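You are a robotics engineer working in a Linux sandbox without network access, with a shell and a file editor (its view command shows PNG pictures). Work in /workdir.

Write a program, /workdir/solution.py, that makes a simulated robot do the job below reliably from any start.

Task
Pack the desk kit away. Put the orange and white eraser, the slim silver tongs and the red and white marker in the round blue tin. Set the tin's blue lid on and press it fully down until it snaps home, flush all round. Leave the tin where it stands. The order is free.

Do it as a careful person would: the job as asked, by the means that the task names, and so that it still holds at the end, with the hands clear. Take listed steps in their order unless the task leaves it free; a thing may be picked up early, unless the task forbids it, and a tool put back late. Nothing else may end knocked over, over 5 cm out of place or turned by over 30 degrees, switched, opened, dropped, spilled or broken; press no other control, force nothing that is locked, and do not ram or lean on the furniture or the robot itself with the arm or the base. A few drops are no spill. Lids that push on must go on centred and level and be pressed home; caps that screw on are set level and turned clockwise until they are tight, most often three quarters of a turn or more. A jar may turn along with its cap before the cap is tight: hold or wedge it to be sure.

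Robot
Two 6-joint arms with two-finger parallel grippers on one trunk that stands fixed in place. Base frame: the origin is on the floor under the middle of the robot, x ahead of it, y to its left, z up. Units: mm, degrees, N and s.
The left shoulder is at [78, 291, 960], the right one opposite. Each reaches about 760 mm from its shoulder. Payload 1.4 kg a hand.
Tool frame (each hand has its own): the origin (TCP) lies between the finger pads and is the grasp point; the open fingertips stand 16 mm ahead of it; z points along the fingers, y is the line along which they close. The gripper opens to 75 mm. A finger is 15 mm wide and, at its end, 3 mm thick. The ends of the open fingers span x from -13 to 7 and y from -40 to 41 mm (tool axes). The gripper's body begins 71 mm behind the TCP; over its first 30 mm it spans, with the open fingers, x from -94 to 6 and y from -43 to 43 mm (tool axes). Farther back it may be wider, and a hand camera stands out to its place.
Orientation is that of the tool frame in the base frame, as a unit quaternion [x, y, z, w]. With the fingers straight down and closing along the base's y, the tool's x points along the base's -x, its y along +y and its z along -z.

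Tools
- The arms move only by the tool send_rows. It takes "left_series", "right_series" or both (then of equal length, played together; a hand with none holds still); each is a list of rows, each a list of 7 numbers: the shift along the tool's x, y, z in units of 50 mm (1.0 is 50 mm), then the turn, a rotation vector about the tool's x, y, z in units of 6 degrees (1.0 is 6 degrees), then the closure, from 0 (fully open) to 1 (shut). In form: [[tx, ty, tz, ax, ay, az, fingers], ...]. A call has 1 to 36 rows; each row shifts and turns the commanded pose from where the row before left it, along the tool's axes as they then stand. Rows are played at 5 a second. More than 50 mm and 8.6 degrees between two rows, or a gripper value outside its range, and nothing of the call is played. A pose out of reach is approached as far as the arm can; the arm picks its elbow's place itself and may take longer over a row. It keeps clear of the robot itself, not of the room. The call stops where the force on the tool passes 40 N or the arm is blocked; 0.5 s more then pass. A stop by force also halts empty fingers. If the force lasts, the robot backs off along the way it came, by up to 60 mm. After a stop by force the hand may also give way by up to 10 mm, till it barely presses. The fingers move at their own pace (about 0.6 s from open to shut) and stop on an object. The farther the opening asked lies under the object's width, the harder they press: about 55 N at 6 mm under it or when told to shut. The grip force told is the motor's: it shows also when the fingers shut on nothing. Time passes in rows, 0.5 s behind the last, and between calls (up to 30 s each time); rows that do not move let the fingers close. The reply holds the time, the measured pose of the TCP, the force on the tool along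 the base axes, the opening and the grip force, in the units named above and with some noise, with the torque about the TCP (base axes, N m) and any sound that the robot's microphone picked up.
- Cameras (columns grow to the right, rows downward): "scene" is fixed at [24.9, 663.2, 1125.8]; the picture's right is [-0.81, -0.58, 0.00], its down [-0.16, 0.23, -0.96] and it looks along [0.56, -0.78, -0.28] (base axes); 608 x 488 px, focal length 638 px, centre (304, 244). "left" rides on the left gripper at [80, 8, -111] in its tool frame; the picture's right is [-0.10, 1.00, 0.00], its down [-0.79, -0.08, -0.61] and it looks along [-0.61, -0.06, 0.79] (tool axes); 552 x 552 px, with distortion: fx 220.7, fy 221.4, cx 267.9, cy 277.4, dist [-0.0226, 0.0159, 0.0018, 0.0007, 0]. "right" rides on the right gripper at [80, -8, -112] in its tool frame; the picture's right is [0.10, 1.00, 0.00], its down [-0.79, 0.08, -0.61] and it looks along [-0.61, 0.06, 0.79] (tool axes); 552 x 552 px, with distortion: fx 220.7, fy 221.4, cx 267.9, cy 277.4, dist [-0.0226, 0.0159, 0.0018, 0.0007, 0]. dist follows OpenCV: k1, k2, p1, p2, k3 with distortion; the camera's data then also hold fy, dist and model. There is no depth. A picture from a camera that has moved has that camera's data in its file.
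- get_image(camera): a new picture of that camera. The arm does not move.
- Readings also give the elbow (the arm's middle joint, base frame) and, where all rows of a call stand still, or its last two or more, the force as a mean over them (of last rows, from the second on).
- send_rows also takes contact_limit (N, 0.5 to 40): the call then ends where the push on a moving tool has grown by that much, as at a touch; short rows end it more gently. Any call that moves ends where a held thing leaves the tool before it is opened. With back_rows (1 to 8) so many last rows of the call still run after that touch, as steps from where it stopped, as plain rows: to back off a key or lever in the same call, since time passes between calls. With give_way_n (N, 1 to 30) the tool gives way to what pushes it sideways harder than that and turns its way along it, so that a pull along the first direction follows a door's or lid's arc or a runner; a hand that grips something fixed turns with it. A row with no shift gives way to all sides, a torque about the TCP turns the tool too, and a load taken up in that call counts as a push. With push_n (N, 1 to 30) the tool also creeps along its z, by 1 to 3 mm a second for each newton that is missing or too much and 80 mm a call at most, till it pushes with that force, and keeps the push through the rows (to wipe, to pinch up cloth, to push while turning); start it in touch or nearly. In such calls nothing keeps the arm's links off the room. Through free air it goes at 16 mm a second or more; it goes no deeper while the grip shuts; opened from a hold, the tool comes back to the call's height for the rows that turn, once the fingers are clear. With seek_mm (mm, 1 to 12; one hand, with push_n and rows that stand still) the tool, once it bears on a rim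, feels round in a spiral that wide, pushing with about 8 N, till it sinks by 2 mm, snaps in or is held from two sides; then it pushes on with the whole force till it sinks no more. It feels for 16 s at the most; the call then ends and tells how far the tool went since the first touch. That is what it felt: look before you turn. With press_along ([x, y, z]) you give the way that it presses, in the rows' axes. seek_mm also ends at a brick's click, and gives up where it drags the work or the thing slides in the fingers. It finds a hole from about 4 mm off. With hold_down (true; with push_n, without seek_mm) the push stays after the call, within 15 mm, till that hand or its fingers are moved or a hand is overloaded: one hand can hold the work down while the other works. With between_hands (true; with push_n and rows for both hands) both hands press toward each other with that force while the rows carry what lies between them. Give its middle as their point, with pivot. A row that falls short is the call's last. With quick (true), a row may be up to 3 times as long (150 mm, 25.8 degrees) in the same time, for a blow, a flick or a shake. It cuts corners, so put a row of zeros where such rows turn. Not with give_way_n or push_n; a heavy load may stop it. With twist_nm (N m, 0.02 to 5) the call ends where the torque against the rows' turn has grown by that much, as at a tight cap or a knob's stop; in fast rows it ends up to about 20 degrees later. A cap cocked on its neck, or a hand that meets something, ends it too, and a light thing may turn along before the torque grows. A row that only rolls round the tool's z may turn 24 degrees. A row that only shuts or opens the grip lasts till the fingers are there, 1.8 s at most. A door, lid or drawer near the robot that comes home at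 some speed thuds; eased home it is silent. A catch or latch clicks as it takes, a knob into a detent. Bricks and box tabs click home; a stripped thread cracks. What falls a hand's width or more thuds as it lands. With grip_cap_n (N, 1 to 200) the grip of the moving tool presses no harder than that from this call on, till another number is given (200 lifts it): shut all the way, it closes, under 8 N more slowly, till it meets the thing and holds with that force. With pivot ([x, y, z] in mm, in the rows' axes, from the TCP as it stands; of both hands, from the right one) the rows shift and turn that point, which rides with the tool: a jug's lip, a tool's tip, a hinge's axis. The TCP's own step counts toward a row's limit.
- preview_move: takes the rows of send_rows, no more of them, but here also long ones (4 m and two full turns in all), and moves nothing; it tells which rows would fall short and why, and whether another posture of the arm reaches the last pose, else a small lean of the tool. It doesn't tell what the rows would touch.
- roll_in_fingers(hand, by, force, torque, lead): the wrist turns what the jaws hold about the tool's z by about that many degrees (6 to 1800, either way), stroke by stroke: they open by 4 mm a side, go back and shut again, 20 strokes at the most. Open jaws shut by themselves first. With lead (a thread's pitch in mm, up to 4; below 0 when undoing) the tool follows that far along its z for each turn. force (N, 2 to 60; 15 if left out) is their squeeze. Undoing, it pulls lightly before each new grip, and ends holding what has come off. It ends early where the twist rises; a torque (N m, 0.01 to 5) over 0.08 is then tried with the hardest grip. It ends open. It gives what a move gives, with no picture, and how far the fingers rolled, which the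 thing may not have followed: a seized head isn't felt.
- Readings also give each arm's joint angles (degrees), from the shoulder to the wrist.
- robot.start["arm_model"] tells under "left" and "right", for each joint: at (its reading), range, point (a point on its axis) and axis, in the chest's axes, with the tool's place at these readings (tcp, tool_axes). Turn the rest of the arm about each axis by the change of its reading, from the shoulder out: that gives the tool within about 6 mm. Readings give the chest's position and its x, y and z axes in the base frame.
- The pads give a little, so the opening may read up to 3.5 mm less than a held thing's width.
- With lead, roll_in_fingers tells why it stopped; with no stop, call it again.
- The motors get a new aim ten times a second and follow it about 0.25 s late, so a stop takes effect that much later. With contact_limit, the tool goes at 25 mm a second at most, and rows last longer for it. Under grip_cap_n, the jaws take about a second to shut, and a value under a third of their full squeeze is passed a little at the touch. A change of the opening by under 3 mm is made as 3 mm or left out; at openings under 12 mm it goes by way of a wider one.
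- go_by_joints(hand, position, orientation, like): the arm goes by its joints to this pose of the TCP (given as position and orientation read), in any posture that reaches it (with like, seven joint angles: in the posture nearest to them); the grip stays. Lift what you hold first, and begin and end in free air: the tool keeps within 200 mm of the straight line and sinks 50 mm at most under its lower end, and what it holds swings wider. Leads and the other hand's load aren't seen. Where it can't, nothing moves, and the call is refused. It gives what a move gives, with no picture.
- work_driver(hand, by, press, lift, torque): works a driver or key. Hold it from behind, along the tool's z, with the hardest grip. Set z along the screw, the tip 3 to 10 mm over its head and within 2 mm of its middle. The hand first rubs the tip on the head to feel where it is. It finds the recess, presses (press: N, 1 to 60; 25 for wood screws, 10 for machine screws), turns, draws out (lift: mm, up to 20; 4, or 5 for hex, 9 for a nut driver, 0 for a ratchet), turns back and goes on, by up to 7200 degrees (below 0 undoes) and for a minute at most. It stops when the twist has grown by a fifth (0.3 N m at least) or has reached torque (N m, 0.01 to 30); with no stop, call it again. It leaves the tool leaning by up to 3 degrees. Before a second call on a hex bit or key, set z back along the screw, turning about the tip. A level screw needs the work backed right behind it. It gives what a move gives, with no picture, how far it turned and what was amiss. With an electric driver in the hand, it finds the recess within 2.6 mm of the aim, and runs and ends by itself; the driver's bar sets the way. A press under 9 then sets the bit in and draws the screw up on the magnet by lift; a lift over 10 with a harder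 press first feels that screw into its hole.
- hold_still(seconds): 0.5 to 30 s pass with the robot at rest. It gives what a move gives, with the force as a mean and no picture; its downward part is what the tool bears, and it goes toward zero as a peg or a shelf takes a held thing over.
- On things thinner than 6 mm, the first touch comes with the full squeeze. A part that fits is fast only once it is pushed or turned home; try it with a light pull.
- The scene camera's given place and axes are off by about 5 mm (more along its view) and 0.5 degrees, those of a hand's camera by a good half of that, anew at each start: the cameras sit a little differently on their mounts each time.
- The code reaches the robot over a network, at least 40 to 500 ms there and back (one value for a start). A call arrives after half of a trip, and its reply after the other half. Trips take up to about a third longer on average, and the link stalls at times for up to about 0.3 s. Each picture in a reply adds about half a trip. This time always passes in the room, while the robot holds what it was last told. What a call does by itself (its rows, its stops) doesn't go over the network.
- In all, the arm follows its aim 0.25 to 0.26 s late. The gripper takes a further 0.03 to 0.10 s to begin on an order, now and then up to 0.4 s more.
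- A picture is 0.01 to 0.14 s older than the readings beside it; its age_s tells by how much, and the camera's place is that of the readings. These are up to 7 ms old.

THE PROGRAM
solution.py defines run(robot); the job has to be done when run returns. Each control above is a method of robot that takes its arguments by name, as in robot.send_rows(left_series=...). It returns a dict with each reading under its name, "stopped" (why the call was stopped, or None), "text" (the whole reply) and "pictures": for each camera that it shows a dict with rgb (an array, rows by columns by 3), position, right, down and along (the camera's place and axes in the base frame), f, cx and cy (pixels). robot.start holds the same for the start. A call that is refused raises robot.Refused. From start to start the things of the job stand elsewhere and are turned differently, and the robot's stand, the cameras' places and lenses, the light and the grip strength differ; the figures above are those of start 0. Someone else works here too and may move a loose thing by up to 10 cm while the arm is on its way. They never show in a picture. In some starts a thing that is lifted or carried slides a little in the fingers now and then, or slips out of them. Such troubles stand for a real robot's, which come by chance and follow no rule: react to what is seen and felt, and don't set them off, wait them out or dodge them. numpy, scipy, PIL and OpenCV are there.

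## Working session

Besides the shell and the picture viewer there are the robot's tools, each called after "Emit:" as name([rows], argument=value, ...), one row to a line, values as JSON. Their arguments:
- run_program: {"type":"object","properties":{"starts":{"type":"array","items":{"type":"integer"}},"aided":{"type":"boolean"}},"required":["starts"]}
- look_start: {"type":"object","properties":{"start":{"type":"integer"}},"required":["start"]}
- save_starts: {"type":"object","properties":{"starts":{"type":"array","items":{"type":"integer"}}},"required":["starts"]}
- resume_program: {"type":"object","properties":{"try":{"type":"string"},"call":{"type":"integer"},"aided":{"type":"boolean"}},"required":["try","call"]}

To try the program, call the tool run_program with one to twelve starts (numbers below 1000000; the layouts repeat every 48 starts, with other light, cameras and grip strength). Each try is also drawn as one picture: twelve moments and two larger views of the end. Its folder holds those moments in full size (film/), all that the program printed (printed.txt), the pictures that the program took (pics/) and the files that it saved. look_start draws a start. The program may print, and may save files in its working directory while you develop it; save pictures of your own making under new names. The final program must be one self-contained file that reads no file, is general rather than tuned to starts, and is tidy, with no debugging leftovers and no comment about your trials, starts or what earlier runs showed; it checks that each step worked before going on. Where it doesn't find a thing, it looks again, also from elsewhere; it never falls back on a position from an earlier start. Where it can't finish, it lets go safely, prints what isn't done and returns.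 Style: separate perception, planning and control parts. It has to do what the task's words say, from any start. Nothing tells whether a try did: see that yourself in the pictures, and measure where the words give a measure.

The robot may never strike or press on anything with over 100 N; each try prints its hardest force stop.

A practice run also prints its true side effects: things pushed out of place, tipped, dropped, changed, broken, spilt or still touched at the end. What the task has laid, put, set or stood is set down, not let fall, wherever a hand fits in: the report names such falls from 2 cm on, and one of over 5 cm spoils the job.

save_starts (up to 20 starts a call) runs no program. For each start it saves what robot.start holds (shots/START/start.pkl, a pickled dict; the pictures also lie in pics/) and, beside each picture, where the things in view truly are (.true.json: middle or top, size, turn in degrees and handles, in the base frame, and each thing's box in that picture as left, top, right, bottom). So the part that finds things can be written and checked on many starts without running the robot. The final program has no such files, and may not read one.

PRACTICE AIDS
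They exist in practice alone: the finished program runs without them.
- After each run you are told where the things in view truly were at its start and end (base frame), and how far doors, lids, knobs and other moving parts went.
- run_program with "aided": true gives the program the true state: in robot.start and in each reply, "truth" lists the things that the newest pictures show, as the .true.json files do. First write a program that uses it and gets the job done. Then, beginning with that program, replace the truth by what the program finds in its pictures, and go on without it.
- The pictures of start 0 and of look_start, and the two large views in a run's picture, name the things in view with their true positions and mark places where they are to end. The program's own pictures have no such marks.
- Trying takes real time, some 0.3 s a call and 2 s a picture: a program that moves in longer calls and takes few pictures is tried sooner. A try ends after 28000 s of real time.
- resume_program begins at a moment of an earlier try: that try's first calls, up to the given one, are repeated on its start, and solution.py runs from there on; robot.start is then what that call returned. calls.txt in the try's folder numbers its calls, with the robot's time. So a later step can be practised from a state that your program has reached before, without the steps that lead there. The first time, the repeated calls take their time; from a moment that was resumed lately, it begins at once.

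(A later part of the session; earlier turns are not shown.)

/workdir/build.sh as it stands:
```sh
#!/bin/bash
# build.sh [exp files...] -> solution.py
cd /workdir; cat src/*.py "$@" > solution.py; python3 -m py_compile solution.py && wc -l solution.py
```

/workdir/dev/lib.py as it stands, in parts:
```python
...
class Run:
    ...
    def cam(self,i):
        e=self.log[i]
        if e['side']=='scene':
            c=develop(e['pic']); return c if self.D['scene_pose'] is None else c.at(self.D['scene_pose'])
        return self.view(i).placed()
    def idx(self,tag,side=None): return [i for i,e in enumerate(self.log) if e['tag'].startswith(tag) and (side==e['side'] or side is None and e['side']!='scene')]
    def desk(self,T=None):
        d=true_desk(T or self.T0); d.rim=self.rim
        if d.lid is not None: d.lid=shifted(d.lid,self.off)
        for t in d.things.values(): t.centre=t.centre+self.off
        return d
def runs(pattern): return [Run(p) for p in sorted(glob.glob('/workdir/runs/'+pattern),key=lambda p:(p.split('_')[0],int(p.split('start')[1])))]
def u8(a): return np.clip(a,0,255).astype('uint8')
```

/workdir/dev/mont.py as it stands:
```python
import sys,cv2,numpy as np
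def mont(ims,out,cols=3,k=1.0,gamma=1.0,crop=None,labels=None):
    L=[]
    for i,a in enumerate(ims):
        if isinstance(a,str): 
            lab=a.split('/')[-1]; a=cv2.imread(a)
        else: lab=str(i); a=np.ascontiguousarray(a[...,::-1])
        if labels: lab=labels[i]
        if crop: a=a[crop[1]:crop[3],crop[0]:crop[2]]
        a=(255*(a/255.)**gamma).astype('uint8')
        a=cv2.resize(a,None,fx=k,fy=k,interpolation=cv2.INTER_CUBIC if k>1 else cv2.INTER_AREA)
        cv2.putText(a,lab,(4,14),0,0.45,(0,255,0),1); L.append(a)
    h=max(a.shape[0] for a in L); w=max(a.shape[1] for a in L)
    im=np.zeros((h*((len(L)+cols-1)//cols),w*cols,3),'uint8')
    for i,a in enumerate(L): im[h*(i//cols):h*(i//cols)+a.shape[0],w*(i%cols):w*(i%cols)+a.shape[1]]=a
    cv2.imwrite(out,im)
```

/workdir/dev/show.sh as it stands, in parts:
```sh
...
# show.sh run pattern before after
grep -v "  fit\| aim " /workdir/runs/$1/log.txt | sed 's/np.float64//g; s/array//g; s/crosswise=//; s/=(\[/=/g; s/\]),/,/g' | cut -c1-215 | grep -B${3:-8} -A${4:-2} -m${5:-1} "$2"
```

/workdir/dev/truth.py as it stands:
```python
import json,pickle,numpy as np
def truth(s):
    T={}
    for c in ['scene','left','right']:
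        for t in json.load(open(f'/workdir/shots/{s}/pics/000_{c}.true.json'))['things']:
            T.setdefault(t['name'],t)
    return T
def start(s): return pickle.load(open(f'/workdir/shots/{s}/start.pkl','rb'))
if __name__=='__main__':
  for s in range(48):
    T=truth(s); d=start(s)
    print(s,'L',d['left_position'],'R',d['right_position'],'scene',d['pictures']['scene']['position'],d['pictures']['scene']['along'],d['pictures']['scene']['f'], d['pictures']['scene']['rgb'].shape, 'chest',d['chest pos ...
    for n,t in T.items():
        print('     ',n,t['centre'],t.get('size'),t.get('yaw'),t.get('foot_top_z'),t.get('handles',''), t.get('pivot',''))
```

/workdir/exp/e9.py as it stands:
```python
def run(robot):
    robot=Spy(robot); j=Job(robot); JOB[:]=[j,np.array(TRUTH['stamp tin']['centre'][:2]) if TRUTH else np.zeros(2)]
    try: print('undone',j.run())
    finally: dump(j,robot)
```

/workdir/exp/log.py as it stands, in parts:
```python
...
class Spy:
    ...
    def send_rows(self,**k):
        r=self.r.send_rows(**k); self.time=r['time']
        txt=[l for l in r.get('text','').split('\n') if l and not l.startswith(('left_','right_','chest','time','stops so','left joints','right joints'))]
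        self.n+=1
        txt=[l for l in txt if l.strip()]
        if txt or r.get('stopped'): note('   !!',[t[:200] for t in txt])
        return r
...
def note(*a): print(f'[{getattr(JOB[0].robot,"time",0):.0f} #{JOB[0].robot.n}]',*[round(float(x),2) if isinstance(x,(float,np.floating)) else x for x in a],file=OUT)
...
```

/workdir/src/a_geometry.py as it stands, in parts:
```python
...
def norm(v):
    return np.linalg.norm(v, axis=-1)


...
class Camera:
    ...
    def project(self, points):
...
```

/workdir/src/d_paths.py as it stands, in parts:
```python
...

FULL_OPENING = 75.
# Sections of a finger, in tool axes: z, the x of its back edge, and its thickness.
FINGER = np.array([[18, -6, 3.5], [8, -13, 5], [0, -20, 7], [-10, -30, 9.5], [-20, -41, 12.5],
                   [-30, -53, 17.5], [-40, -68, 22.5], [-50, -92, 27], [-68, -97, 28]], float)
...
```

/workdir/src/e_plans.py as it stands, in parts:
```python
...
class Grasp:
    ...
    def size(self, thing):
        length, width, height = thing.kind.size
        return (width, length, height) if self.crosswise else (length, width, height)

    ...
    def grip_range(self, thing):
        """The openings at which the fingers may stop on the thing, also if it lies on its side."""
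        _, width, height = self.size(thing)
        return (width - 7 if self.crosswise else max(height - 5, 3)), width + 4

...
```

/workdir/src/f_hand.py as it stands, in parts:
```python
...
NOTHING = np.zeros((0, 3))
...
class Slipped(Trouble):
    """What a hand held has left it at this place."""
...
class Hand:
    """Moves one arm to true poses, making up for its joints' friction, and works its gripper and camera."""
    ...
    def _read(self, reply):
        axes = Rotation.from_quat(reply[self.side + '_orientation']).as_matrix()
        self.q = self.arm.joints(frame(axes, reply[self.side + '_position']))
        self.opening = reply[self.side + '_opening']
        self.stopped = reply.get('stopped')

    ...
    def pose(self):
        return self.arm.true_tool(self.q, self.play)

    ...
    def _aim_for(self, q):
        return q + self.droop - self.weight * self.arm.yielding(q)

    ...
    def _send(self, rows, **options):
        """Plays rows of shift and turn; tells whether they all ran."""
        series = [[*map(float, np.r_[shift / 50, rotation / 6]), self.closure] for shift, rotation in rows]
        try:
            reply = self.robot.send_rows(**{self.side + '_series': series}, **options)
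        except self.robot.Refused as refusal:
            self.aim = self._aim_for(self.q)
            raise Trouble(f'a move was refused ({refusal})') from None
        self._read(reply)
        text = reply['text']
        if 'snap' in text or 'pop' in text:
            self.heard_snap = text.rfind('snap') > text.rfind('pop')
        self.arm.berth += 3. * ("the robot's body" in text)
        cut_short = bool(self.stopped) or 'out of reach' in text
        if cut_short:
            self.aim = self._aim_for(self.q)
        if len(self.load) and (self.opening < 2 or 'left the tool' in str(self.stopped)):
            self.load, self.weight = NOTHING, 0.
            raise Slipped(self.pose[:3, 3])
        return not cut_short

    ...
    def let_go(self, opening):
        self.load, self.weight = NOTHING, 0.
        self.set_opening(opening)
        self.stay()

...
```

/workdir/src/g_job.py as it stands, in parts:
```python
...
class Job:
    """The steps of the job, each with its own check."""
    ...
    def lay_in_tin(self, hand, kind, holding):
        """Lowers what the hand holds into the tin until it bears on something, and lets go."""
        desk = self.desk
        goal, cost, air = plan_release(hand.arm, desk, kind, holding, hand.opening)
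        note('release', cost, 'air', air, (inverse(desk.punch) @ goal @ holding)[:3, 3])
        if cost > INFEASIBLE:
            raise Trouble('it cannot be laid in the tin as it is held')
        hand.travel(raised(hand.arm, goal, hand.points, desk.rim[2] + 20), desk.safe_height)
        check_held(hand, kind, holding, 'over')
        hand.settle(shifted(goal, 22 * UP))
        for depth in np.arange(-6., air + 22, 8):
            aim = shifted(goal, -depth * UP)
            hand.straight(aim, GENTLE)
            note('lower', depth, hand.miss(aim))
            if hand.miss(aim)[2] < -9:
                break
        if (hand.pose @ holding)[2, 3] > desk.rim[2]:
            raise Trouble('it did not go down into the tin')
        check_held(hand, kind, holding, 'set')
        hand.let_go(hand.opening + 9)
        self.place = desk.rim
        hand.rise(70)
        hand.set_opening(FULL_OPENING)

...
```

Emit:
run_program(starts=[220,221,222,223,224,225,226,229,230,231,234,236], aided=true)

```text
start 220: the program ran to its end; ended at 324 s after 217 calls; force stops 0; side effects: none; picture: runs/028_start220/film.png
truly, at the start (base frame, mm): eraser middle [440.0, 16.0, 731.0], turned -4.0 degrees; stamp tin middle [608.0, 50.0, 767.0], turned 180.0 degrees; stamp tongs middle [458.0, 317.0, 726.0], turned -73.0 degrees; marker pen middle [683.0, 228.0, 734.0], turned -3.0 degrees; lid middle [558.0, -190.0, 742.0], turned -180.0 degrees; stamp tongs leg middle [448.0, 314.0, 731.0], turned to -0.0 degrees (shut 0.0, open 4.0); hole punch lever middle [628.0, 60.0, 787.0], turned to -0.0 degrees (shut 0.0, open 16.0); hole punch middle [628.0, 50.0, 748.0], turned 180.0 degrees
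truly, at the end (base frame, mm): stamp tin middle [608.0, 50.0, 767.0], turned 180.0 degrees; lid middle [608.0, 50.0, 814.0], turned -160.0 degrees
truly, parts that move: stamp tongs leg turns from 0 (shut) to 4 (open) degrees: -0 at the start, -0 to 0.4 on the way, -0 at the end; hole punch lever turns from 0 (shut) to 16 (open) degrees: -0 at the start, -0 to -0 on the way, -0 at the end
undone []

start 221: the program ran to its end; ended at 399 s after 273 calls; force stops 0; side effects: none; picture: runs/028_start221/film.png
truly, at the start (base frame, mm): eraser middle [434.0, -14.0, 731.0], turned 131.0 degrees; stamp tin middle [640.0, 0.0, 767.0], turned 180.0 degrees; stamp tongs middle [618.0, 179.0, 726.0], turned -1.0 degrees; marker pen middle [609.0, 284.0, 734.0], turned 176.0 degrees; lid middle [590.0, -240.0, 742.0], turned -180.0 degrees; stamp tongs leg middle [618.0, 169.0, 731.0], turned to -0.0 degrees (shut 0.0, open 4.0); hole punch lever middle [660.0, 10.0, 787.0], turned to -0.0 degrees (shut 0.0, open 16.0)
truly, at the end (base frame, mm): eraser middle [647.0, -75.0, 740.0], turned -174.0 degrees; stamp tin middle [640.0, 0.0, 767.0], turned -180.0 degrees; stamp tongs middle [646.0, -57.0, 734.0], turned -180.0 degrees; marker pen middle [643.0, -58.0, 752.0], turned -177.0 degrees; lid middle [640.0, 0.0, 813.0], turned -159.0 degrees
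truly, parts that move: stamp tongs leg turns from 0 (shut) to 4 (open) degrees: -0 at the start, -0 to 1 on the way, -0 at the end; hole punch lever turns from 0 (shut) to 16 (open) degrees: -0 at the start, -0 to -0 on the way, -0 at the end
tongs: it does not show in the tin
undone []

start 222: the program ran to its end; ended at 334 s after 215 calls; force stops 0; side effects: none; picture: runs/028_start222/film.png
truly, at the start (base frame, mm): eraser middle [427.0, 61.0, 731.0], turned 64.0 degrees; stamp tin middle [570.0, 118.0, 767.0], turned 180.0 degrees; stamp tongs middle [470.0, 288.0, 726.0], turned 180.0 degrees; marker pen middle [658.0, 305.0, 734.0], turned -42.0 degrees; lid middle [520.0, -122.0, 742.0], turned 180.0 degrees; stamp tongs leg middle [470.0, 298.0, 731.0], turned to -0.0 degrees (shut 0.0, open 4.0); hole punch lever middle [590.0, 128.0, 787.0], turned to -0.0 degrees (shut 0.0, open 16.0); hole punch middle [590.0, 118.0, 748.0], turned 180.0 degrees
truly, at the end (base frame, mm): stamp tin middle [570.0, 118.0, 767.0], turned 180.0 degrees; lid middle [571.0, 118.0, 814.0], turned -157.0 degrees
truly, parts that move: stamp tongs leg turns from 0 (shut) to 4 (open) degrees: -0 at the start, -0 to 3.4 on the way, -0 at the end; hole punch lever turns from 0 (shut) to 16 (open) degrees: -0 at the start, -0 to -0 on the way, -0 at the end
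undone []

start 223: the program ran to its end; ended at 344 s after 241 calls; force stops 0; side effects: none; picture: runs/028_start223/film.png
truly, at the start (base frame, mm): eraser middle [462.0, 1.0, 731.0], turned -146.0 degrees; stamp tin middle [629.0, 0.0, 767.0], turned 180.0 degrees; stamp tongs middle [619.0, 212.0, 726.0], turned -29.0 degrees; marker pen middle [736.0, 256.0, 734.0], turned 43.0 degrees; lid middle [579.0, -240.0, 742.0], turned -180.0 degrees; stamp tongs leg middle [614.0, 203.0, 731.0], turned to -0.0 degrees (shut 0.0, open 4.0); hole punch lever middle [649.0, 10.0, 787.0], turned to -0.0 degrees (shut 0.0, open 16.0)
truly, at the end (base frame, mm): eraser middle [627.0, -76.0, 742.0], turned 177.0 degrees; stamp tin middle [629.0, 0.0, 767.0], turned 180.0 degrees; stamp tongs middle [603.0, -60.0, 734.0], turned -24.0 degrees; marker pen middle [630.0, -41.0, 776.0], turned 1.0 degrees; lid middle [629.0, 0.0, 814.0], turned -159.0 degrees
truly, parts that move: stamp tongs leg turns from 0 (shut) to 4 (open) degrees: -0 at the start, -0 to 0.4 on the way, -0 at the end; hole punch lever turns from 0 (shut) to 16 (open) degrees: -0 at the start, -0 to -0 on the way, -0 at the end
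undone []

start 224: the program ran to its end; ended at 478 s after 285 calls; force stops 0; side effects: none; picture: runs/028_start224/film.png
truly, at the start (base frame, mm): eraser middle [479.0, -36.0, 731.0], turned -78.0 degrees; stamp tin middle [620.0, 52.0, 767.0], turned 180.0 degrees; stamp tongs middle [475.0, 229.0, 726.0], turned 11.0 degrees; marker pen middle [599.0, 221.0, 734.0], turned 26.0 degrees; lid middle [570.0, -188.0, 742.0], turned 180.0 degrees; stamp tongs leg middle [477.0, 219.0, 731.0], turned to -0.0 degrees (shut 0.0, open 4.0); hole punch lever middle [640.0, 62.0, 787.0], turned to -0.0 degrees (shut 0.0, open 16.0)
truly, at the end (base frame, mm): stamp tin middle [620.0, 52.0, 767.0], turned 180.0 degrees; lid middle [620.0, 52.0, 814.0], turned -158.0 degrees
truly, parts that move: stamp tongs leg turns from 0 (shut) to 4 (open) degrees: -0 at the start, -0 to 2.2 on the way, 1.1 at the end; hole punch lever turns from 0 (shut) to 16 (open) degrees: -0 at the start, -0 to -0 on the way, -0 at the end
marker: it slipped out of the fingers
marker: it slipped out of the fingers
lid: it slipped out of the fingers
undone []

start 225: the program ran to its end; ended at 399 s after 218 calls; force stops 0; side effects: none; picture: runs/028_start225/film.png
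truly, at the start (base frame, mm): eraser middle [437.0, -128.0, 731.0], turned 101.0 degrees; stamp tin middle [570.0, -80.0, 767.0], turned 180.0 degrees; stamp tongs middle [463.0, 177.0, 726.0], turned 18.0 degrees; marker pen middle [575.0, 144.0, 734.0], turned -146.0 degrees; lid middle [520.0, -320.0, 742.0], turned 180.0 degrees; stamp tongs leg middle [466.0, 167.0, 731.0], turned to -0.0 degrees (shut 0.0, open 4.0); hole punch lever middle [590.0, -70.0, 787.0], turned to -0.0 degrees (shut 0.0, open 16.0); hole punch middle [590.0, -80.0, 748.0], turned 180.0 degrees
truly, at the end (base frame, mm): eraser middle [593.0, -159.0, 740.0], turned -164.0 degrees; stamp tin middle [570.0, -80.0, 767.0], turned 180.0 degrees; stamp tongs middle [567.0, -114.0, 768.0], turned 88.0 degrees; marker pen middle [572.0, -138.0, 750.0], turned -177.0 degrees; lid middle [570.0, -80.0, 813.0], turned -153.0 degrees; stamp tongs leg middle [577.0, -114.0, 773.0], turned to -0.0 degrees (shut 0.0, open 4.0)
truly, parts that move: stamp tongs leg turns from 0 (shut) to 4 (open) degrees: -0 at the start, -0 to 3.5 on the way, -0 at the end; hole punch lever turns from 0 (shut) to 16 (open) degrees: -0 at the start, -0 to -0 on the way, -0 at the end
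undone []

start 226: the program ran to its end; ended at 326 s after 230 calls; force stops 0; side effects: none; picture: runs/028_start226/film.png
truly, at the start (base frame, mm): eraser middle [471.0, -64.0, 731.0], turned -101.0 degrees; stamp tin middle [620.0, -38.0, 767.0], turned 180.0 degrees; stamp tongs middle [468.0, 153.0, 726.0], turned -170.0 degrees; marker pen middle [710.0, 249.0, 734.0], turned -32.0 degrees; lid middle [570.0, -278.0, 742.0], turned 180.0 degrees; stamp tongs leg middle [466.0, 163.0, 731.0], turned to -0.0 degrees (shut 0.0, open 4.0); hole punch lever middle [640.0, -28.0, 787.0], turned to -0.0 degrees (shut 0.0, open 16.0)
truly, at the end (base frame, mm): eraser middle [628.0, -79.0, 777.0], turned 174.0 degrees; stamp tin middle [620.0, -38.0, 767.0], turned 180.0 degrees; stamp tongs middle [609.0, -75.0, 768.0], turned -96.0 degrees; marker pen middle [622.0, -82.0, 792.0], turned -1.0 degrees; lid middle [620.0, -38.0, 813.0], turned -158.0 degrees
truly, parts that move: stamp tongs leg turns from 0 (shut) to 4 (open) degrees: -0 at the start, -0 to 0.9 on the way, 0.7 at the end; hole punch lever turns from 0 (shut) to 16 (open) degrees: -0 at the start, -0 to -0 on the way, -0 at the end
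undone []

start 229: the program ran to its end; ended at 372 s after 231 calls; force stops 0; side effects: none; picture: runs/028_start229/film.png
truly, at the start (base frame, mm): eraser middle [427.0, -26.0, 731.0], turned 72.0 degrees; stamp tin middle [570.0, -33.0, 767.0], turned 180.0 degrees; stamp tongs middle [525.0, 211.0, 726.0], turned -75.0 degrees; marker pen middle [668.0, 239.0, 734.0], turned -172.0 degrees; lid middle [520.0, -273.0, 742.0], turned 180.0 degrees; stamp tongs leg middle [515.0, 208.0, 731.0], turned to -0.0 degrees (shut 0.0, open 4.0); hole punch lever middle [590.0, -23.0, 787.0], turned to -0.0 degrees (shut 0.0, open 16.0); hole punch middle [590.0, -33.0, 748.0], turned 180.0 degrees
truly, at the end (base frame, mm): eraser middle [596.0, -78.0, 777.0], turned 3.0 degrees; stamp tin middle [570.0, -33.0, 767.0], turned 180.0 degrees; stamp tongs middle [575.0, -73.0, 768.0], turned -95.0 degrees; marker pen middle [572.0, -75.0, 793.0], turned 177.0 degrees; lid middle [570.0, -33.0, 814.0], turned -156.0 degrees
truly, parts that move: stamp tongs leg turns from 0 (shut) to 4 (open) degrees: -0 at the start, -0 to 0.8 on the way, 0.8 at the end; hole punch lever turns from 0 (shut) to 16 (open) degrees: -0 at the start, -0 to -0 on the way, -0 at the end
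undone []

start 230: the program ran to its end; ended at 368 s after 230 calls; force stops 0; side effects: none; picture: runs/028_start230/film.png
truly, at the start (base frame, mm): eraser middle [454.0, -74.0, 731.0], turned 88.0 degrees; stamp tin middle [634.0, -50.0, 767.0], turned 180.0 degrees; stamp tongs middle [457.0, 119.0, 726.0], turned -174.0 degrees; marker pen middle [698.0, 129.0, 734.0], turned -157.0 degrees; lid middle [584.0, -290.0, 742.0], turned 180.0 degrees; stamp tongs leg middle [456.0, 129.0, 731.0], turned to -0.0 degrees (shut 0.0, open 4.0); hole punch lever middle [654.0, -40.0, 787.0], turned to -0.0 degrees (shut 0.0, open 16.0); hole punch middle [654.0, -50.0, 748.0], turned 180.0 degrees
truly, at the end (base frame, mm): eraser middle [624.0, -94.0, 778.0], turned 167.0 degrees; stamp tin middle [634.0, -50.0, 767.0], turned 180.0 degrees; stamp tongs middle [622.0, -92.0, 768.0], turned -98.0 degrees; marker pen middle [633.0, -87.0, 792.0], turned -172.0 degrees; lid middle [634.0, -50.0, 814.0], turned -157.0 degrees
truly, parts that move: stamp tongs leg turns from 0 (shut) to 4 (open) degrees: -0 at the start, -0 to 3.4 on the way, 0.9 at the end; hole punch lever turns from 0 (shut) to 16 (open) degrees: -0 at the start, -0 to -0 on the way, -0 at the end
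undone []

start 231: the program ran to its end; ended at 328 s after 222 calls; force stops 0; side effects: none; picture: runs/028_start231/film.png
truly, at the start (base frame, mm): eraser middle [427.0, -151.0, 731.0], turned 137.0 degrees; stamp tin middle [570.0, -101.0, 767.0], turned 180.0 degrees; stamp tongs middle [425.0, -26.0, 726.0], turned 16.0 degrees; marker pen middle [474.0, 157.0, 734.0], turned -122.0 degrees; lid middle [520.0, -341.0, 742.0], turned 180.0 degrees; stamp tongs leg middle [428.0, -36.0, 731.0], turned to -0.0 degrees (shut 0.0, open 4.0); hole punch lever middle [590.0, -91.0, 787.0], turned to -0.0 degrees (shut 0.0, open 16.0); hole punch middle [590.0, -101.0, 748.0], turned 180.0 degrees
truly, at the end (base frame, mm): eraser middle [606.0, -158.0, 755.0], turned -176.0 degrees; stamp tin middle [570.0, -101.0, 767.0], turned 180.0 degrees; stamp tongs middle [577.0, -141.0, 768.0], turned -91.0 degrees; marker pen middle [544.0, -155.0, 760.0], turned 155.0 degrees; lid middle [570.0, -101.0, 813.0], turned -153.0 degrees; stamp tongs leg middle [567.0, -140.0, 773.0], turned to -0.0 degrees (shut 0.0, open 4.0)
truly, parts that move: stamp tongs leg turns from 0 (shut) to 4 (open) degrees: -0 at the start, -0 to 4 on the way, -0 at the end; hole punch lever turns from 0 (shut) to 16 (open) degrees: -0 at the start, -0 to -0 on the way, -0 at the end
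undone []

start 234: the program ran to its end; ended at 322 s after 224 calls; force stops 0; side effects: none; picture: runs/028_start234/film.png
truly, at the start (base frame, mm): eraser middle [468.0, -3.0, 731.0], turned -108.0 degrees; stamp tin middle [620.0, 47.0, 767.0], turned 180.0 degrees; stamp tongs middle [483.0, 256.0, 726.0], turned -137.0 degrees; marker pen middle [721.0, 257.0, 734.0], turned -138.0 degrees; lid middle [570.0, -193.0, 742.0], turned 180.0 degrees; stamp tongs leg middle [476.0, 263.0, 731.0], turned to -0.0 degrees (shut 0.0, open 4.0); hole punch lever middle [640.0, 57.0, 787.0], turned to -0.0 degrees (shut 0.0, open 16.0)
truly, at the end (base frame, mm): stamp tin middle [620.0, 47.0, 767.0], turned 180.0 degrees; lid middle [620.0, 47.0, 813.0], turned -160.0 degrees
truly, parts that move: stamp tongs leg turns from 0 (shut) to 4 (open) degrees: -0 at the start, -0 to 4 on the way, 0.2 at the end; hole punch lever turns from 0 (shut) to 16 (open) degrees: -0 at the start, -0 to -0 on the way, -0 at the end
undone []

start 236: the program ran to its end; ended at 419 s after 255 calls; force stops 0; side effects: none; picture: runs/028_start236/film.png
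truly, at the start (base frame, mm): eraser middle [421.0, -11.0, 731.0], turned 128.0 degrees; stamp tin middle [570.0, 15.0, 767.0], turned 180.0 degrees; stamp tongs middle [498.0, 158.0, 726.0], turned 81.0 degrees; marker pen middle [698.0, 169.0, 734.0], turned 170.0 degrees; lid middle [520.0, -225.0, 742.0], turned 180.0 degrees; stamp tongs leg middle [508.0, 156.0, 731.0], turned to -0.0 degrees (shut 0.0, open 4.0); hole punch lever middle [590.0, 25.0, 787.0], turned to -0.0 degrees (shut 0.0, open 16.0); hole punch middle [590.0, 15.0, 748.0], turned 180.0 degrees
truly, at the end (base frame, mm): eraser middle [586.0, -60.0, 740.0], turned -174.0 degrees; stamp tin middle [570.0, 15.0, 767.0], turned 180.0 degrees; stamp tongs middle [496.0, 142.0, 730.0], turned -178.0 degrees; marker pen middle [570.0, -42.0, 753.0], turned 180.0 degrees; lid middle [520.0, -225.0, 742.0], turned 180.0 degrees; stamp tongs leg middle [506.0, 138.0, 730.0], turned to -0.0 degrees (shut 0.0, open 4.0)
truly, parts that move: stamp tongs leg turns from 0 (shut) to 4 (open) degrees: -0 at the start, -0 to 4.1 on the way, -0 at the end; hole punch lever turns from 0 (shut) to 16 (open) degrees: -0 at the start, -0 to -0 on the way, -0 at the end
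tongs: it slipped out of the fingers
tongs: the fingers did not close on it
tongs: the fingers did not close on it
tongs: the fingers did not close on it
tongs: the fingers did not close on it
tongs: the fingers did not close on it
undone ['tongs not in the tin', 'lid not home']
```

```bash
cd /workdir && sed 's/np.float64//g; s/array//g; s/=(\[/=/g; s/\]),/,/g' runs/028_start236/log.txt | grep -v "  fit\| aim " | cut -c1-200 | sed -n '6,42p'; echo; sed 's/np.float64//g; s/array//g' runs/028_start221/log.txt | grep -v "  fit\| aim " | cut -c1-160 | grep -A14 -m1 "truth set tongs"; grep -h "areas" runs/028*/log.txt | awk '{print $4,$5}' | tr '\n' ';'
```

```text
[109 #76] plan left 0.47 Grasp(crosswise=False, lean=35.1, along=3.7, roll=0.3, skew=1.4, side=0.2, margin=13.1]))
[118 #80] recheck 0.77 ((0.76), ([ 2.2, -2.4, (0.4)) ((0.76), ([ 2.2, -2.3, (0.4))
[118 #80]    truth hover: true-prior [-0.9  3. ] true-seen [1.6 1. ]
[124 #83] down [-0.   0.9  2.1]
[126 #85] shut 6.9 [-0.4  0.7  2.1]
[131 #87]    !! ['stopped in row 8 (left hand): the held thing left the tool; the commanded pose is now the measured one']
[131 #87] TROUBLE tongs it slipped out of the fingers [-76.4 142.5 -17.7]
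[144 #97] locate tongs 0.72 [498.7 143.5 729. ]
[144 #97] plan left 0.43 Grasp(crosswise=False, lean=39.4, along=-4.7, roll=-0.6, skew=-0.5, side=0.7, margin=11.1]))
[153 #101] recheck 0.36 ((0.58), ([ 2.8, -0.4, (3.6)) ((0.58), ([ 2.9, -0.4, (3.6))
[153 #101]    truth hover: true-prior [ 4.3 -2. ] true-seen [ 7.1 -1.8]
[158 #103] down [-1.   0.9  1.9]
[160 #105] shut 1.1 [-4.3  2.1  0. ]
[160 #105] TROUBLE tongs the fingers did not close on it [-573.8  -14.2 -810.5]
[176 #115] locate tongs 0.57 [497.8 142.8 729. ]
[176 #115] plan left 0.47 Grasp(crosswise=False, lean=39.5, along=7.3, roll=-0.3, skew=1.4, side=1., margin=11.6]))
[185 #119] recheck 0.33 ((0.62), ([ 2.3, -1.8, (0.6)) ((0.58), ([ 1.4, -1.3, (-3.2))
[185 #119]    truth hover: true-prior [ 2.  -0.2] true-seen [ 4.6 -1.7]
[191 #122] down [-0.6  0.1  2. ]
[194 #124] shut 1.3 [-1.8  0.   1.8]
[194 #124] TROUBLE tongs the fingers did not close on it [-573.8  -14.2 -810.5]
[209 #134] locate tongs 0.71 [497.2 141.7 729. ]
[209 #134] plan left 0.46 Grasp(crosswise=False, lean=38.1, along=5.7, roll=-0.5, skew=-0.3, side=0.8, margin=11.3]))
[218 #138] recheck 0.35 ((0.63), ([ 4.3, -1.4, (0.6)) ((0.63), ([ 4.3, -1.4, (0.6))
[218 #138]    truth hover: true-prior [ 1.4 -0.4] true-seen [ 5.8 -1.5]
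[226 #143] down [0.2 0.3 2.1]
[228 #145] shut 1.3 [-1.  -0.6  2.3]
[228 #145] TROUBLE tongs the fingers did not close on it [-573.8  -14.2 -810.5]
[244 #155] locate tongs 0.65 [497.2 139.2 729. ]
[244 #155] plan left 0.39 Grasp(crosswise=False, lean=34., along=-16.6, roll=-0.2, skew=0.6, side=0.8, margin=14.]))
[252 #159] recheck 0.54 ((0.63), ([4.6, 2. , (2.7)) ((0.63), ([4.5, 2. , (2.6))
[252 #159]    truth hover: true-prior [-0.4 -4.1] true-seen [ 4.  -1.8]
[258 #162] down [-0.2  0.1  2.2]
[261 #164] shut 1.3 [-1.7 -1.1  2.3]
[261 #164] TROUBLE tongs the fingers did not close on it [-573.8  -14.2 -810.5]
[276 #174] locate tongs 0.65 [499.3 143.5 729. ]
[276 #174] plan left 0.37 Grasp(crosswise=False, lean=39., along=-4.7, roll=-0.2, skew=-0.8, side=0.3, margin=13.1]))

[139 #98]    truth set tongs true-model(out,left,up) [ 0.3 -0.7  0.2] tilt 6 model tilt 11.6 z [767.0, 772.0]
[154 #108]    areas 117.0
[154 #108]    areas 157.5
[154 #108]    seen in tin False
[154 #108]    inside stamp tongs [  6. -58. -76.] yaw 179.0 tilt 90 [727.0, 740.0] (seen)
[154 #108] TROUBLE tongs it does not show in the tin [-630.9    9.4 -807.8]
[166 #116] locate tongs 0.18 [ 505.4 -184.5  726.3]
[181 #124]    areas 105.75
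[181 #124]    areas 119.25
[181 #124]    seen in tin False
[181 #124]    inside stamp tongs [  6. -58. -76.] yaw 179.0 tilt 90 [727.0, 740.0] (seen)
[204 #141] search tongs 0.26 [624.5 288.1 726.3]
[233 #160] search tongs 0.22 [620.2 289.9 726.3]
[233 #161] tin [ 0. -0.  0.]
[233 #161] plan right 0.61 Grasp(crosswise=False, lean=([40.4]), along=([3.5]), roll=([0.5]), skew=([1.1]), side=([0.9]), margin=([14.]))
738.0 ;0.0 618.75;0.0 783.0;117.0 ;157.5 ;105.75 ;119.25 ;0.0 1208.25;0.0 1147.5;996.75 ;0.0 729.0;0.0 834.75;371.25 ;0.0 1446.75;0.0 1638.0;2056.5 ;0.0 1354.5;0.0 810.0;1638.0 ;0.0 1487.25;0.0 681.75;1570.5 ;0.0 1590.75;0.0 864.0;1584.0 ;0.0 1480.5;0.0 1500.75;2038.5 ;0.0 1588.5;0.0 1820.25;2103.75 ;0.0 1678.5;0.0 688.5;1622.25 ;0.0 1491.75;0.0 1053.0;0.0 1246.5;0.0 985.5;
```

```bash
cd /workdir && grep -h "\] shut " runs/*/log.txt runs/*/printed.txt 2>/dev/null | awk '{for(i=1;i<=NF;i++) if($i=="shut") print $(i+1)}' | sort -n | uniq -c | head -20; grep -h "shut" runs/0[01]*/printed.txt | head -5; python3 - <<'E'
import sys; sys.path.insert(0,'/workdir/dev')
from lib import *
r=Run('028_start236')
i=r.idx('hover tongs')[1]; e=r.log[i]
print(e['truth'].get('stamp tongs'), e['truth'].get('stamp tongs leg'))
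c=r.cam(i); t=np.array(e['truth']['stamp tongs']['centre'])+r.off
u,v=c.project(t[None])[0].astype(int)
im=u8(e['pic']['rgb'])[max(v-90,0):v+90,max(u-90,0):u+90]
cv2.imwrite('/tmp/a.png',cv2.resize(im,None,fx=3,fy=3,interpolation=cv2.INTER_CUBIC)[...,::-1])
for r in runs('028*'):
    print(r.name,[round(e['opening'],1) for e in r.log if e['tag'].startswith('held')])
E
```

```text
     12 0.0
      1 1.1
      4 1.3
      3 6.6
      2 6.7
     24 6.8
     16 6.9
     22 7.0
      1 7.2
      1 14.8
      4 15.1
      9 15.2
      4 15.3
     15 15.4
      9 15.5
      9 15.6
      2 15.7
      1 16.0
      1 16.3
      1 16.4
{'stopped': None, 'text': 'every row is in reach', 'every row is in reach': '', 'truth': [{'name': 'eraser', 'centre': [436.0, -134.0, 731.0], 'size': [62.0, 22.0, 12.0], 'yaw': -95.0, 'tilt': 0, 'foot_top_z': [725.0, 737.0]}, {'name': 'stamp tin', 'centre': [570.0, -87.0, 767.0], 'size': [196.0, 196.0, 85.0], 'yaw': 180.0, 'tilt': 0, 'foot_top_z': [725.0, 810.0]}, {'name': 'stamp tongs', 'centre': [433.0, 49.0, 726.0], 'size': [11.0, 120.0, 3.0], 'yaw': -16.0, 'tilt': 0, 'foot_top_z': [725.0, 728.0]}, {'name': 'marker pen', 'centre': [628.0, 227.0, 734.0], 'size': [135.0, 20.0, 18.0], 'yaw': -8.0, 'tilt': 0, 'foot_top_z': [725.0, 743.0]}, {'name': 'lid', 'centre': [520.0, -327.0, 742.0], 'size': [202.0, 202.0, 34.0], 'yaw': 180.0, 'tilt': 0, 'foot_top_z': [725.0, 759.0], 'handles': [[520.0, -327.0, 754.0]]}, {'name': 'stamp tongs leg', 'centre': [430.0, 39.0, 731.0], 'moves': 'turns', 'axis': [0.96, -0.28, 0.0], 'pivot': [447.0, 99.0, 726.0], 'now': -0.0, 'shut_open': [0.0, 4.0]}, {'name': 'hole punch lever', 'centre': [590.0, -77.0, 787.0], 'handles': [[590.0, -50.0, 801.0]], 'moves': 'turns', 'axis': [-1.0, 0.0, 0.0], 'pivot': [590.0, -116.0, 763.0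], 'now': -0.0, 'shut_open': [0.0, 16.0]}, {'name': 'hole punch', 'centre': [590.0, -87.0, 748.0], 'size': [115.0, 105.0, 38.0], 'yaw': 180.0, 'tilt': 0, 'foot_top_z': [729.0, 767.0]}], 'pictures': {}}
chest axes: [[1.0, 0.0, 0.0], [0.0, 1.0, 0.0], [0.0, 0.0, 1.0]] [{'name': 'eraser', 'centre': [436.0, -134.0, 731.0], 'size': [62.0, 22.0, 12.0], 'yaw': -95.0, 'tilt': 0, 'foot_top_z': [725.0, 737.0]}, {'name': 'stamp tin', 'centre': [570.0, -87.0, 767.0], 'size': [196.0, 196.0, 85.0], 'yaw': 180.0, 'tilt': 0, 'foot_top_z': [725.0, 810.0]}, {'name': 'stamp tongs', 'centre': [433.0, 49.0, 726.0], 'size': [11.0, 120.0, 3.0], 'yaw': -16.0, 'tilt': 0, 'foot_top_z': [725.0, 728.0]}, {'name': 'marker pen', 'centre': [628.0, 227.0, 734.0], 'size': [135.0, 20.0, 18.0], 'yaw': -8.0, 'tilt': 0, 'foot_top_z': [725.0, 743.0]}, {'name': 'lid', 'centre': [520.0, -327.0, 742.0], 'size': [202.0, 202.0, 34.0], 'yaw': 180.0, 'tilt': 0, 'foot_top_z': [725.0, 759.0], 'handles': [[520.0, -327.0, 754.0]]}, {'name': 'hole punch lever', 'centre': [590.0, -77.0, 787.0], 'handles': [[590.0, -50.0, 801.0]], 'moves': 'turns', 'axis': [-1.0, 0.0, 0.0], 'pivot': [590.0, -116.0, 763.0], 'now': -0.0, 'shut_open': [0.0, 16.0]}, {'name': 'hole punch', 'centre': [590.0, -87.0, 748.0], 'size': [115.0, 105.0, 38.0], 'yaw': 180.0, 'tilt': 0, 'foot_top_z': [729.0, 767.0]}, {'name': 'stamp tongs leg', 'centre': [430.0, 39.0, 731.0], 'moves': 'turns', 'axis': [0.96, -0.28, 0.0], 'pivot': [447.0, 99.0, 726.0], 'now': -0.0, 'shut_open': [0.0, 4.0]}, {'name': 'rubber stamp', 'centre': [770.0, -287.0, 764.0], 'size': [62.0, 32.0, 78.0], 'yaw': 180.0, 'tilt': 0, 'foot_top_z': [725.0, 803.0], 'handles': [[770.0, -287.0, 786.0]]}]
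[120] shut 18.7 [-2.8  1.1 -1.9]
[174] shut 21.1 [-1.2 -0.4  1.6]
[222] shut 7.0 [-4.6  3.8  1. ]
{'name': 'stamp tongs', 'centre': [491.0, 147.0, 730.0], 'size': [11.0, 120.0, 3.0], 'yaw': 171.0, 'tilt': 90, 'foot_top_z': [723.0, 736.0]} {'name': 'stamp tongs leg', 'centre': [501.0, 141.0, 730.0], 'moves': 'turns', 'axis': [-0.01, 0.0, 1.0], 'pivot': [440.0, 154.0, 729.0], 'now': -0.0, 'shut_open': [0.0, 4.0]}Traceback (most recent call last):
  File "<stdin>", line 11, in <module>
KeyError: 'opening'
```

View /tmp/a.png

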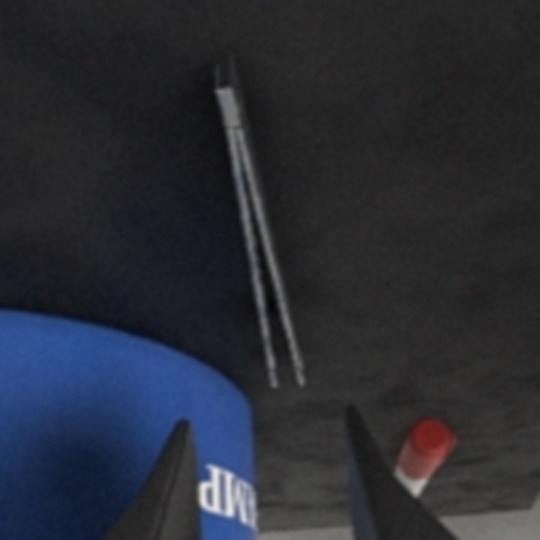

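```bash
cd /workdir && python3 - <<'E'
p='src/f_hand.py'; s=open(p).read()
s=s.replace("(self.opening < 2 or 'left the tool'","(self.opening < EMPTY or 'left the tool'")
open(p,'w').write(s)
p='src/d_paths.py'; s=open(p).read()
s=s.replace("FULL_OPENING = 75.\n","FULL_OPENING = 75.\nEMPTY = .5                              # fingers that read less than this hold nothing\n")
open(p,'w').write(s)
p='src/e_plans.py'; s=open(p).read()
s=s.replace('''        """The openings at which the fingers may stop on the thing, also if it lies on its side."""
        _, width, height = self.size(thing)
        return (width - 7 if self.crosswise else max(height - 5, 3)), width + 4''','''        """The openings at which the fingers may stop on the thing, also if it lies on its side."""
        _, width, height = self.size(thing)
        return max((width if self.crosswise else height) - 7, EMPTY), width + 4''')
open(p,'w').write(s)
p='src/g_job.py'; s=open(p).read()
s=s.replace("        hand.let_go(hand.opening + 9)\n        self.place = desk.rim","        hand.let_go(max(hand.opening, kind.size[2]) + 9)\n        self.place = desk.rim")
open(p,'w').write(s)
E
grep -n "size\[2\]) + 9" src/g_job.py
cat > dev/slips.py <<'E'
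import sys,glob,re,pickle,numpy as np
np.set_printoptions(precision=0,suppress=True)
N={'eraser':'eraser','marker':'marker pen','tongs':'stamp tongs','lid':'lid'}
for pat in sys.argv[1:]:
  for d in sorted(glob.glob('/workdir/runs/'+pat)):
    try: D=pickle.load(open(d+'/log.pkl','rb'))
    except Exception: continue
    for l in open(d+'/log.txt'):
        m=re.match(r'\[(\d+) #\d+\] TROUBLE (\w+) it slipped.*\[(.*)\]',l)
        if not m: continue
        t=int(m.group(1)); n=N[m.group(2)]; p=np.array(list(map(float,m.group(3).split())))
        after=[e['truth'][n] for e in D['log'] if e['time']>t and n in e['truth']]
        tin=D['log'][-1]['known']['stamp tin']['centre']
        if after:
            c=np.array(after[0]['centre'])-[tin[0],tin[1],810]
            print(d.split('/')[-1],m.group(2),'tcp',p,'lands',c,'dist %.0f'%np.linalg.norm((c-p)[:2]),'tilt',after[0]['tilt'])
        else: print(d.split('/')[-1],m.group(2),'tcp',p,'LOST')
E
python3 dev/slips.py '02[3-8]*'
```

```text
295:        hand.let_go(max(hand.opening, kind.size[2]) + 9)
026_start162 eraser tcp [-123.   33.   69.] lands [-363. -253. -804.] dist 373 tilt 0
026_start170 marker tcp [ 50. 143.  72.] lands [ 33. 175. -75.] dist 36 tilt 108
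027_start162 marker tcp [ 90. 293. -18.] lands [ 93. 291. -76.] dist 3 tilt 0
027_start170 tongs tcp [-33. 248.  78.] lands [-41. 281. -80.] dist 34 tilt 176
027_start180 tongs tcp [-31. 231. -18.] lands [-29. 226. -84.] dist 5 tilt 0
028_start224 marker tcp [-13. 178. -16.] lands [-12. 175. -75.] dist 4 tilt 54
028_start224 marker tcp [  3. 182. -24.] lands [-13. 173. -75.] dist 18 tilt 36
028_start224 lid tcp [ -47. -241.    1.] lands [ -50. -242.  -68.] dist 3 tilt 0
028_start236 tongs tcp [-76. 142. -18.] lands [-79. 132. -80.] dist 11 tilt 90
```

```bash
cd /workdir && cat > exp/e15.py <<'E'

# dev: the fingers are opened once somewhere along each carry, to exercise recovery
DROP=dict(count=0,at=None,done=set(),name=None)
RNG=np.random.default_rng(int(time.time()*1000)%2**31)
_attempt=Job.attempt
def _att(self,name,step):
    DROP.update(name=name,count=0,at=RNG.integers(3,24 if name!='lid' else 18)); return _attempt(self,name,step)
Job.attempt=_att
_send0=Hand._send
def _send1(self,rows,**o):
    moving=any(norm(s)>3 for s,r in rows)
    if len(self.load) and moving and DROP['name'] not in DROP['done'] and self.pose[2,3]>735:
        k=DROP['at']-DROP['count']; DROP['count']+=len(rows)
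        if k<len(rows):
            DROP['done'].add(DROP['name'])
            c=float(np.clip(1-(self.opening+14)/75,0,1)); part=rows[:k+3]
            series=[[*map(float,np.r_[s/50,r/6]),self.closure if i<k else c] for i,(s,r) in enumerate(part)]
            self._read(self.robot.send_rows(**{self.side+'_series':series}))
            self.aim=self._aim_for(self.q); self.load,self.weight=NOTHING,0.
            self._send([(np.zeros(3),np.zeros(3))]*2)
            note('DROP',DROP['name'],DROP['at'])
            raise Slipped(self.pose[:3,3])
    return _send0(self,rows,**o)
Hand._send=_send1
E
./build.sh exp/log.py exp/e9.py exp/e15.py
```

```text
2001 solution.py
```

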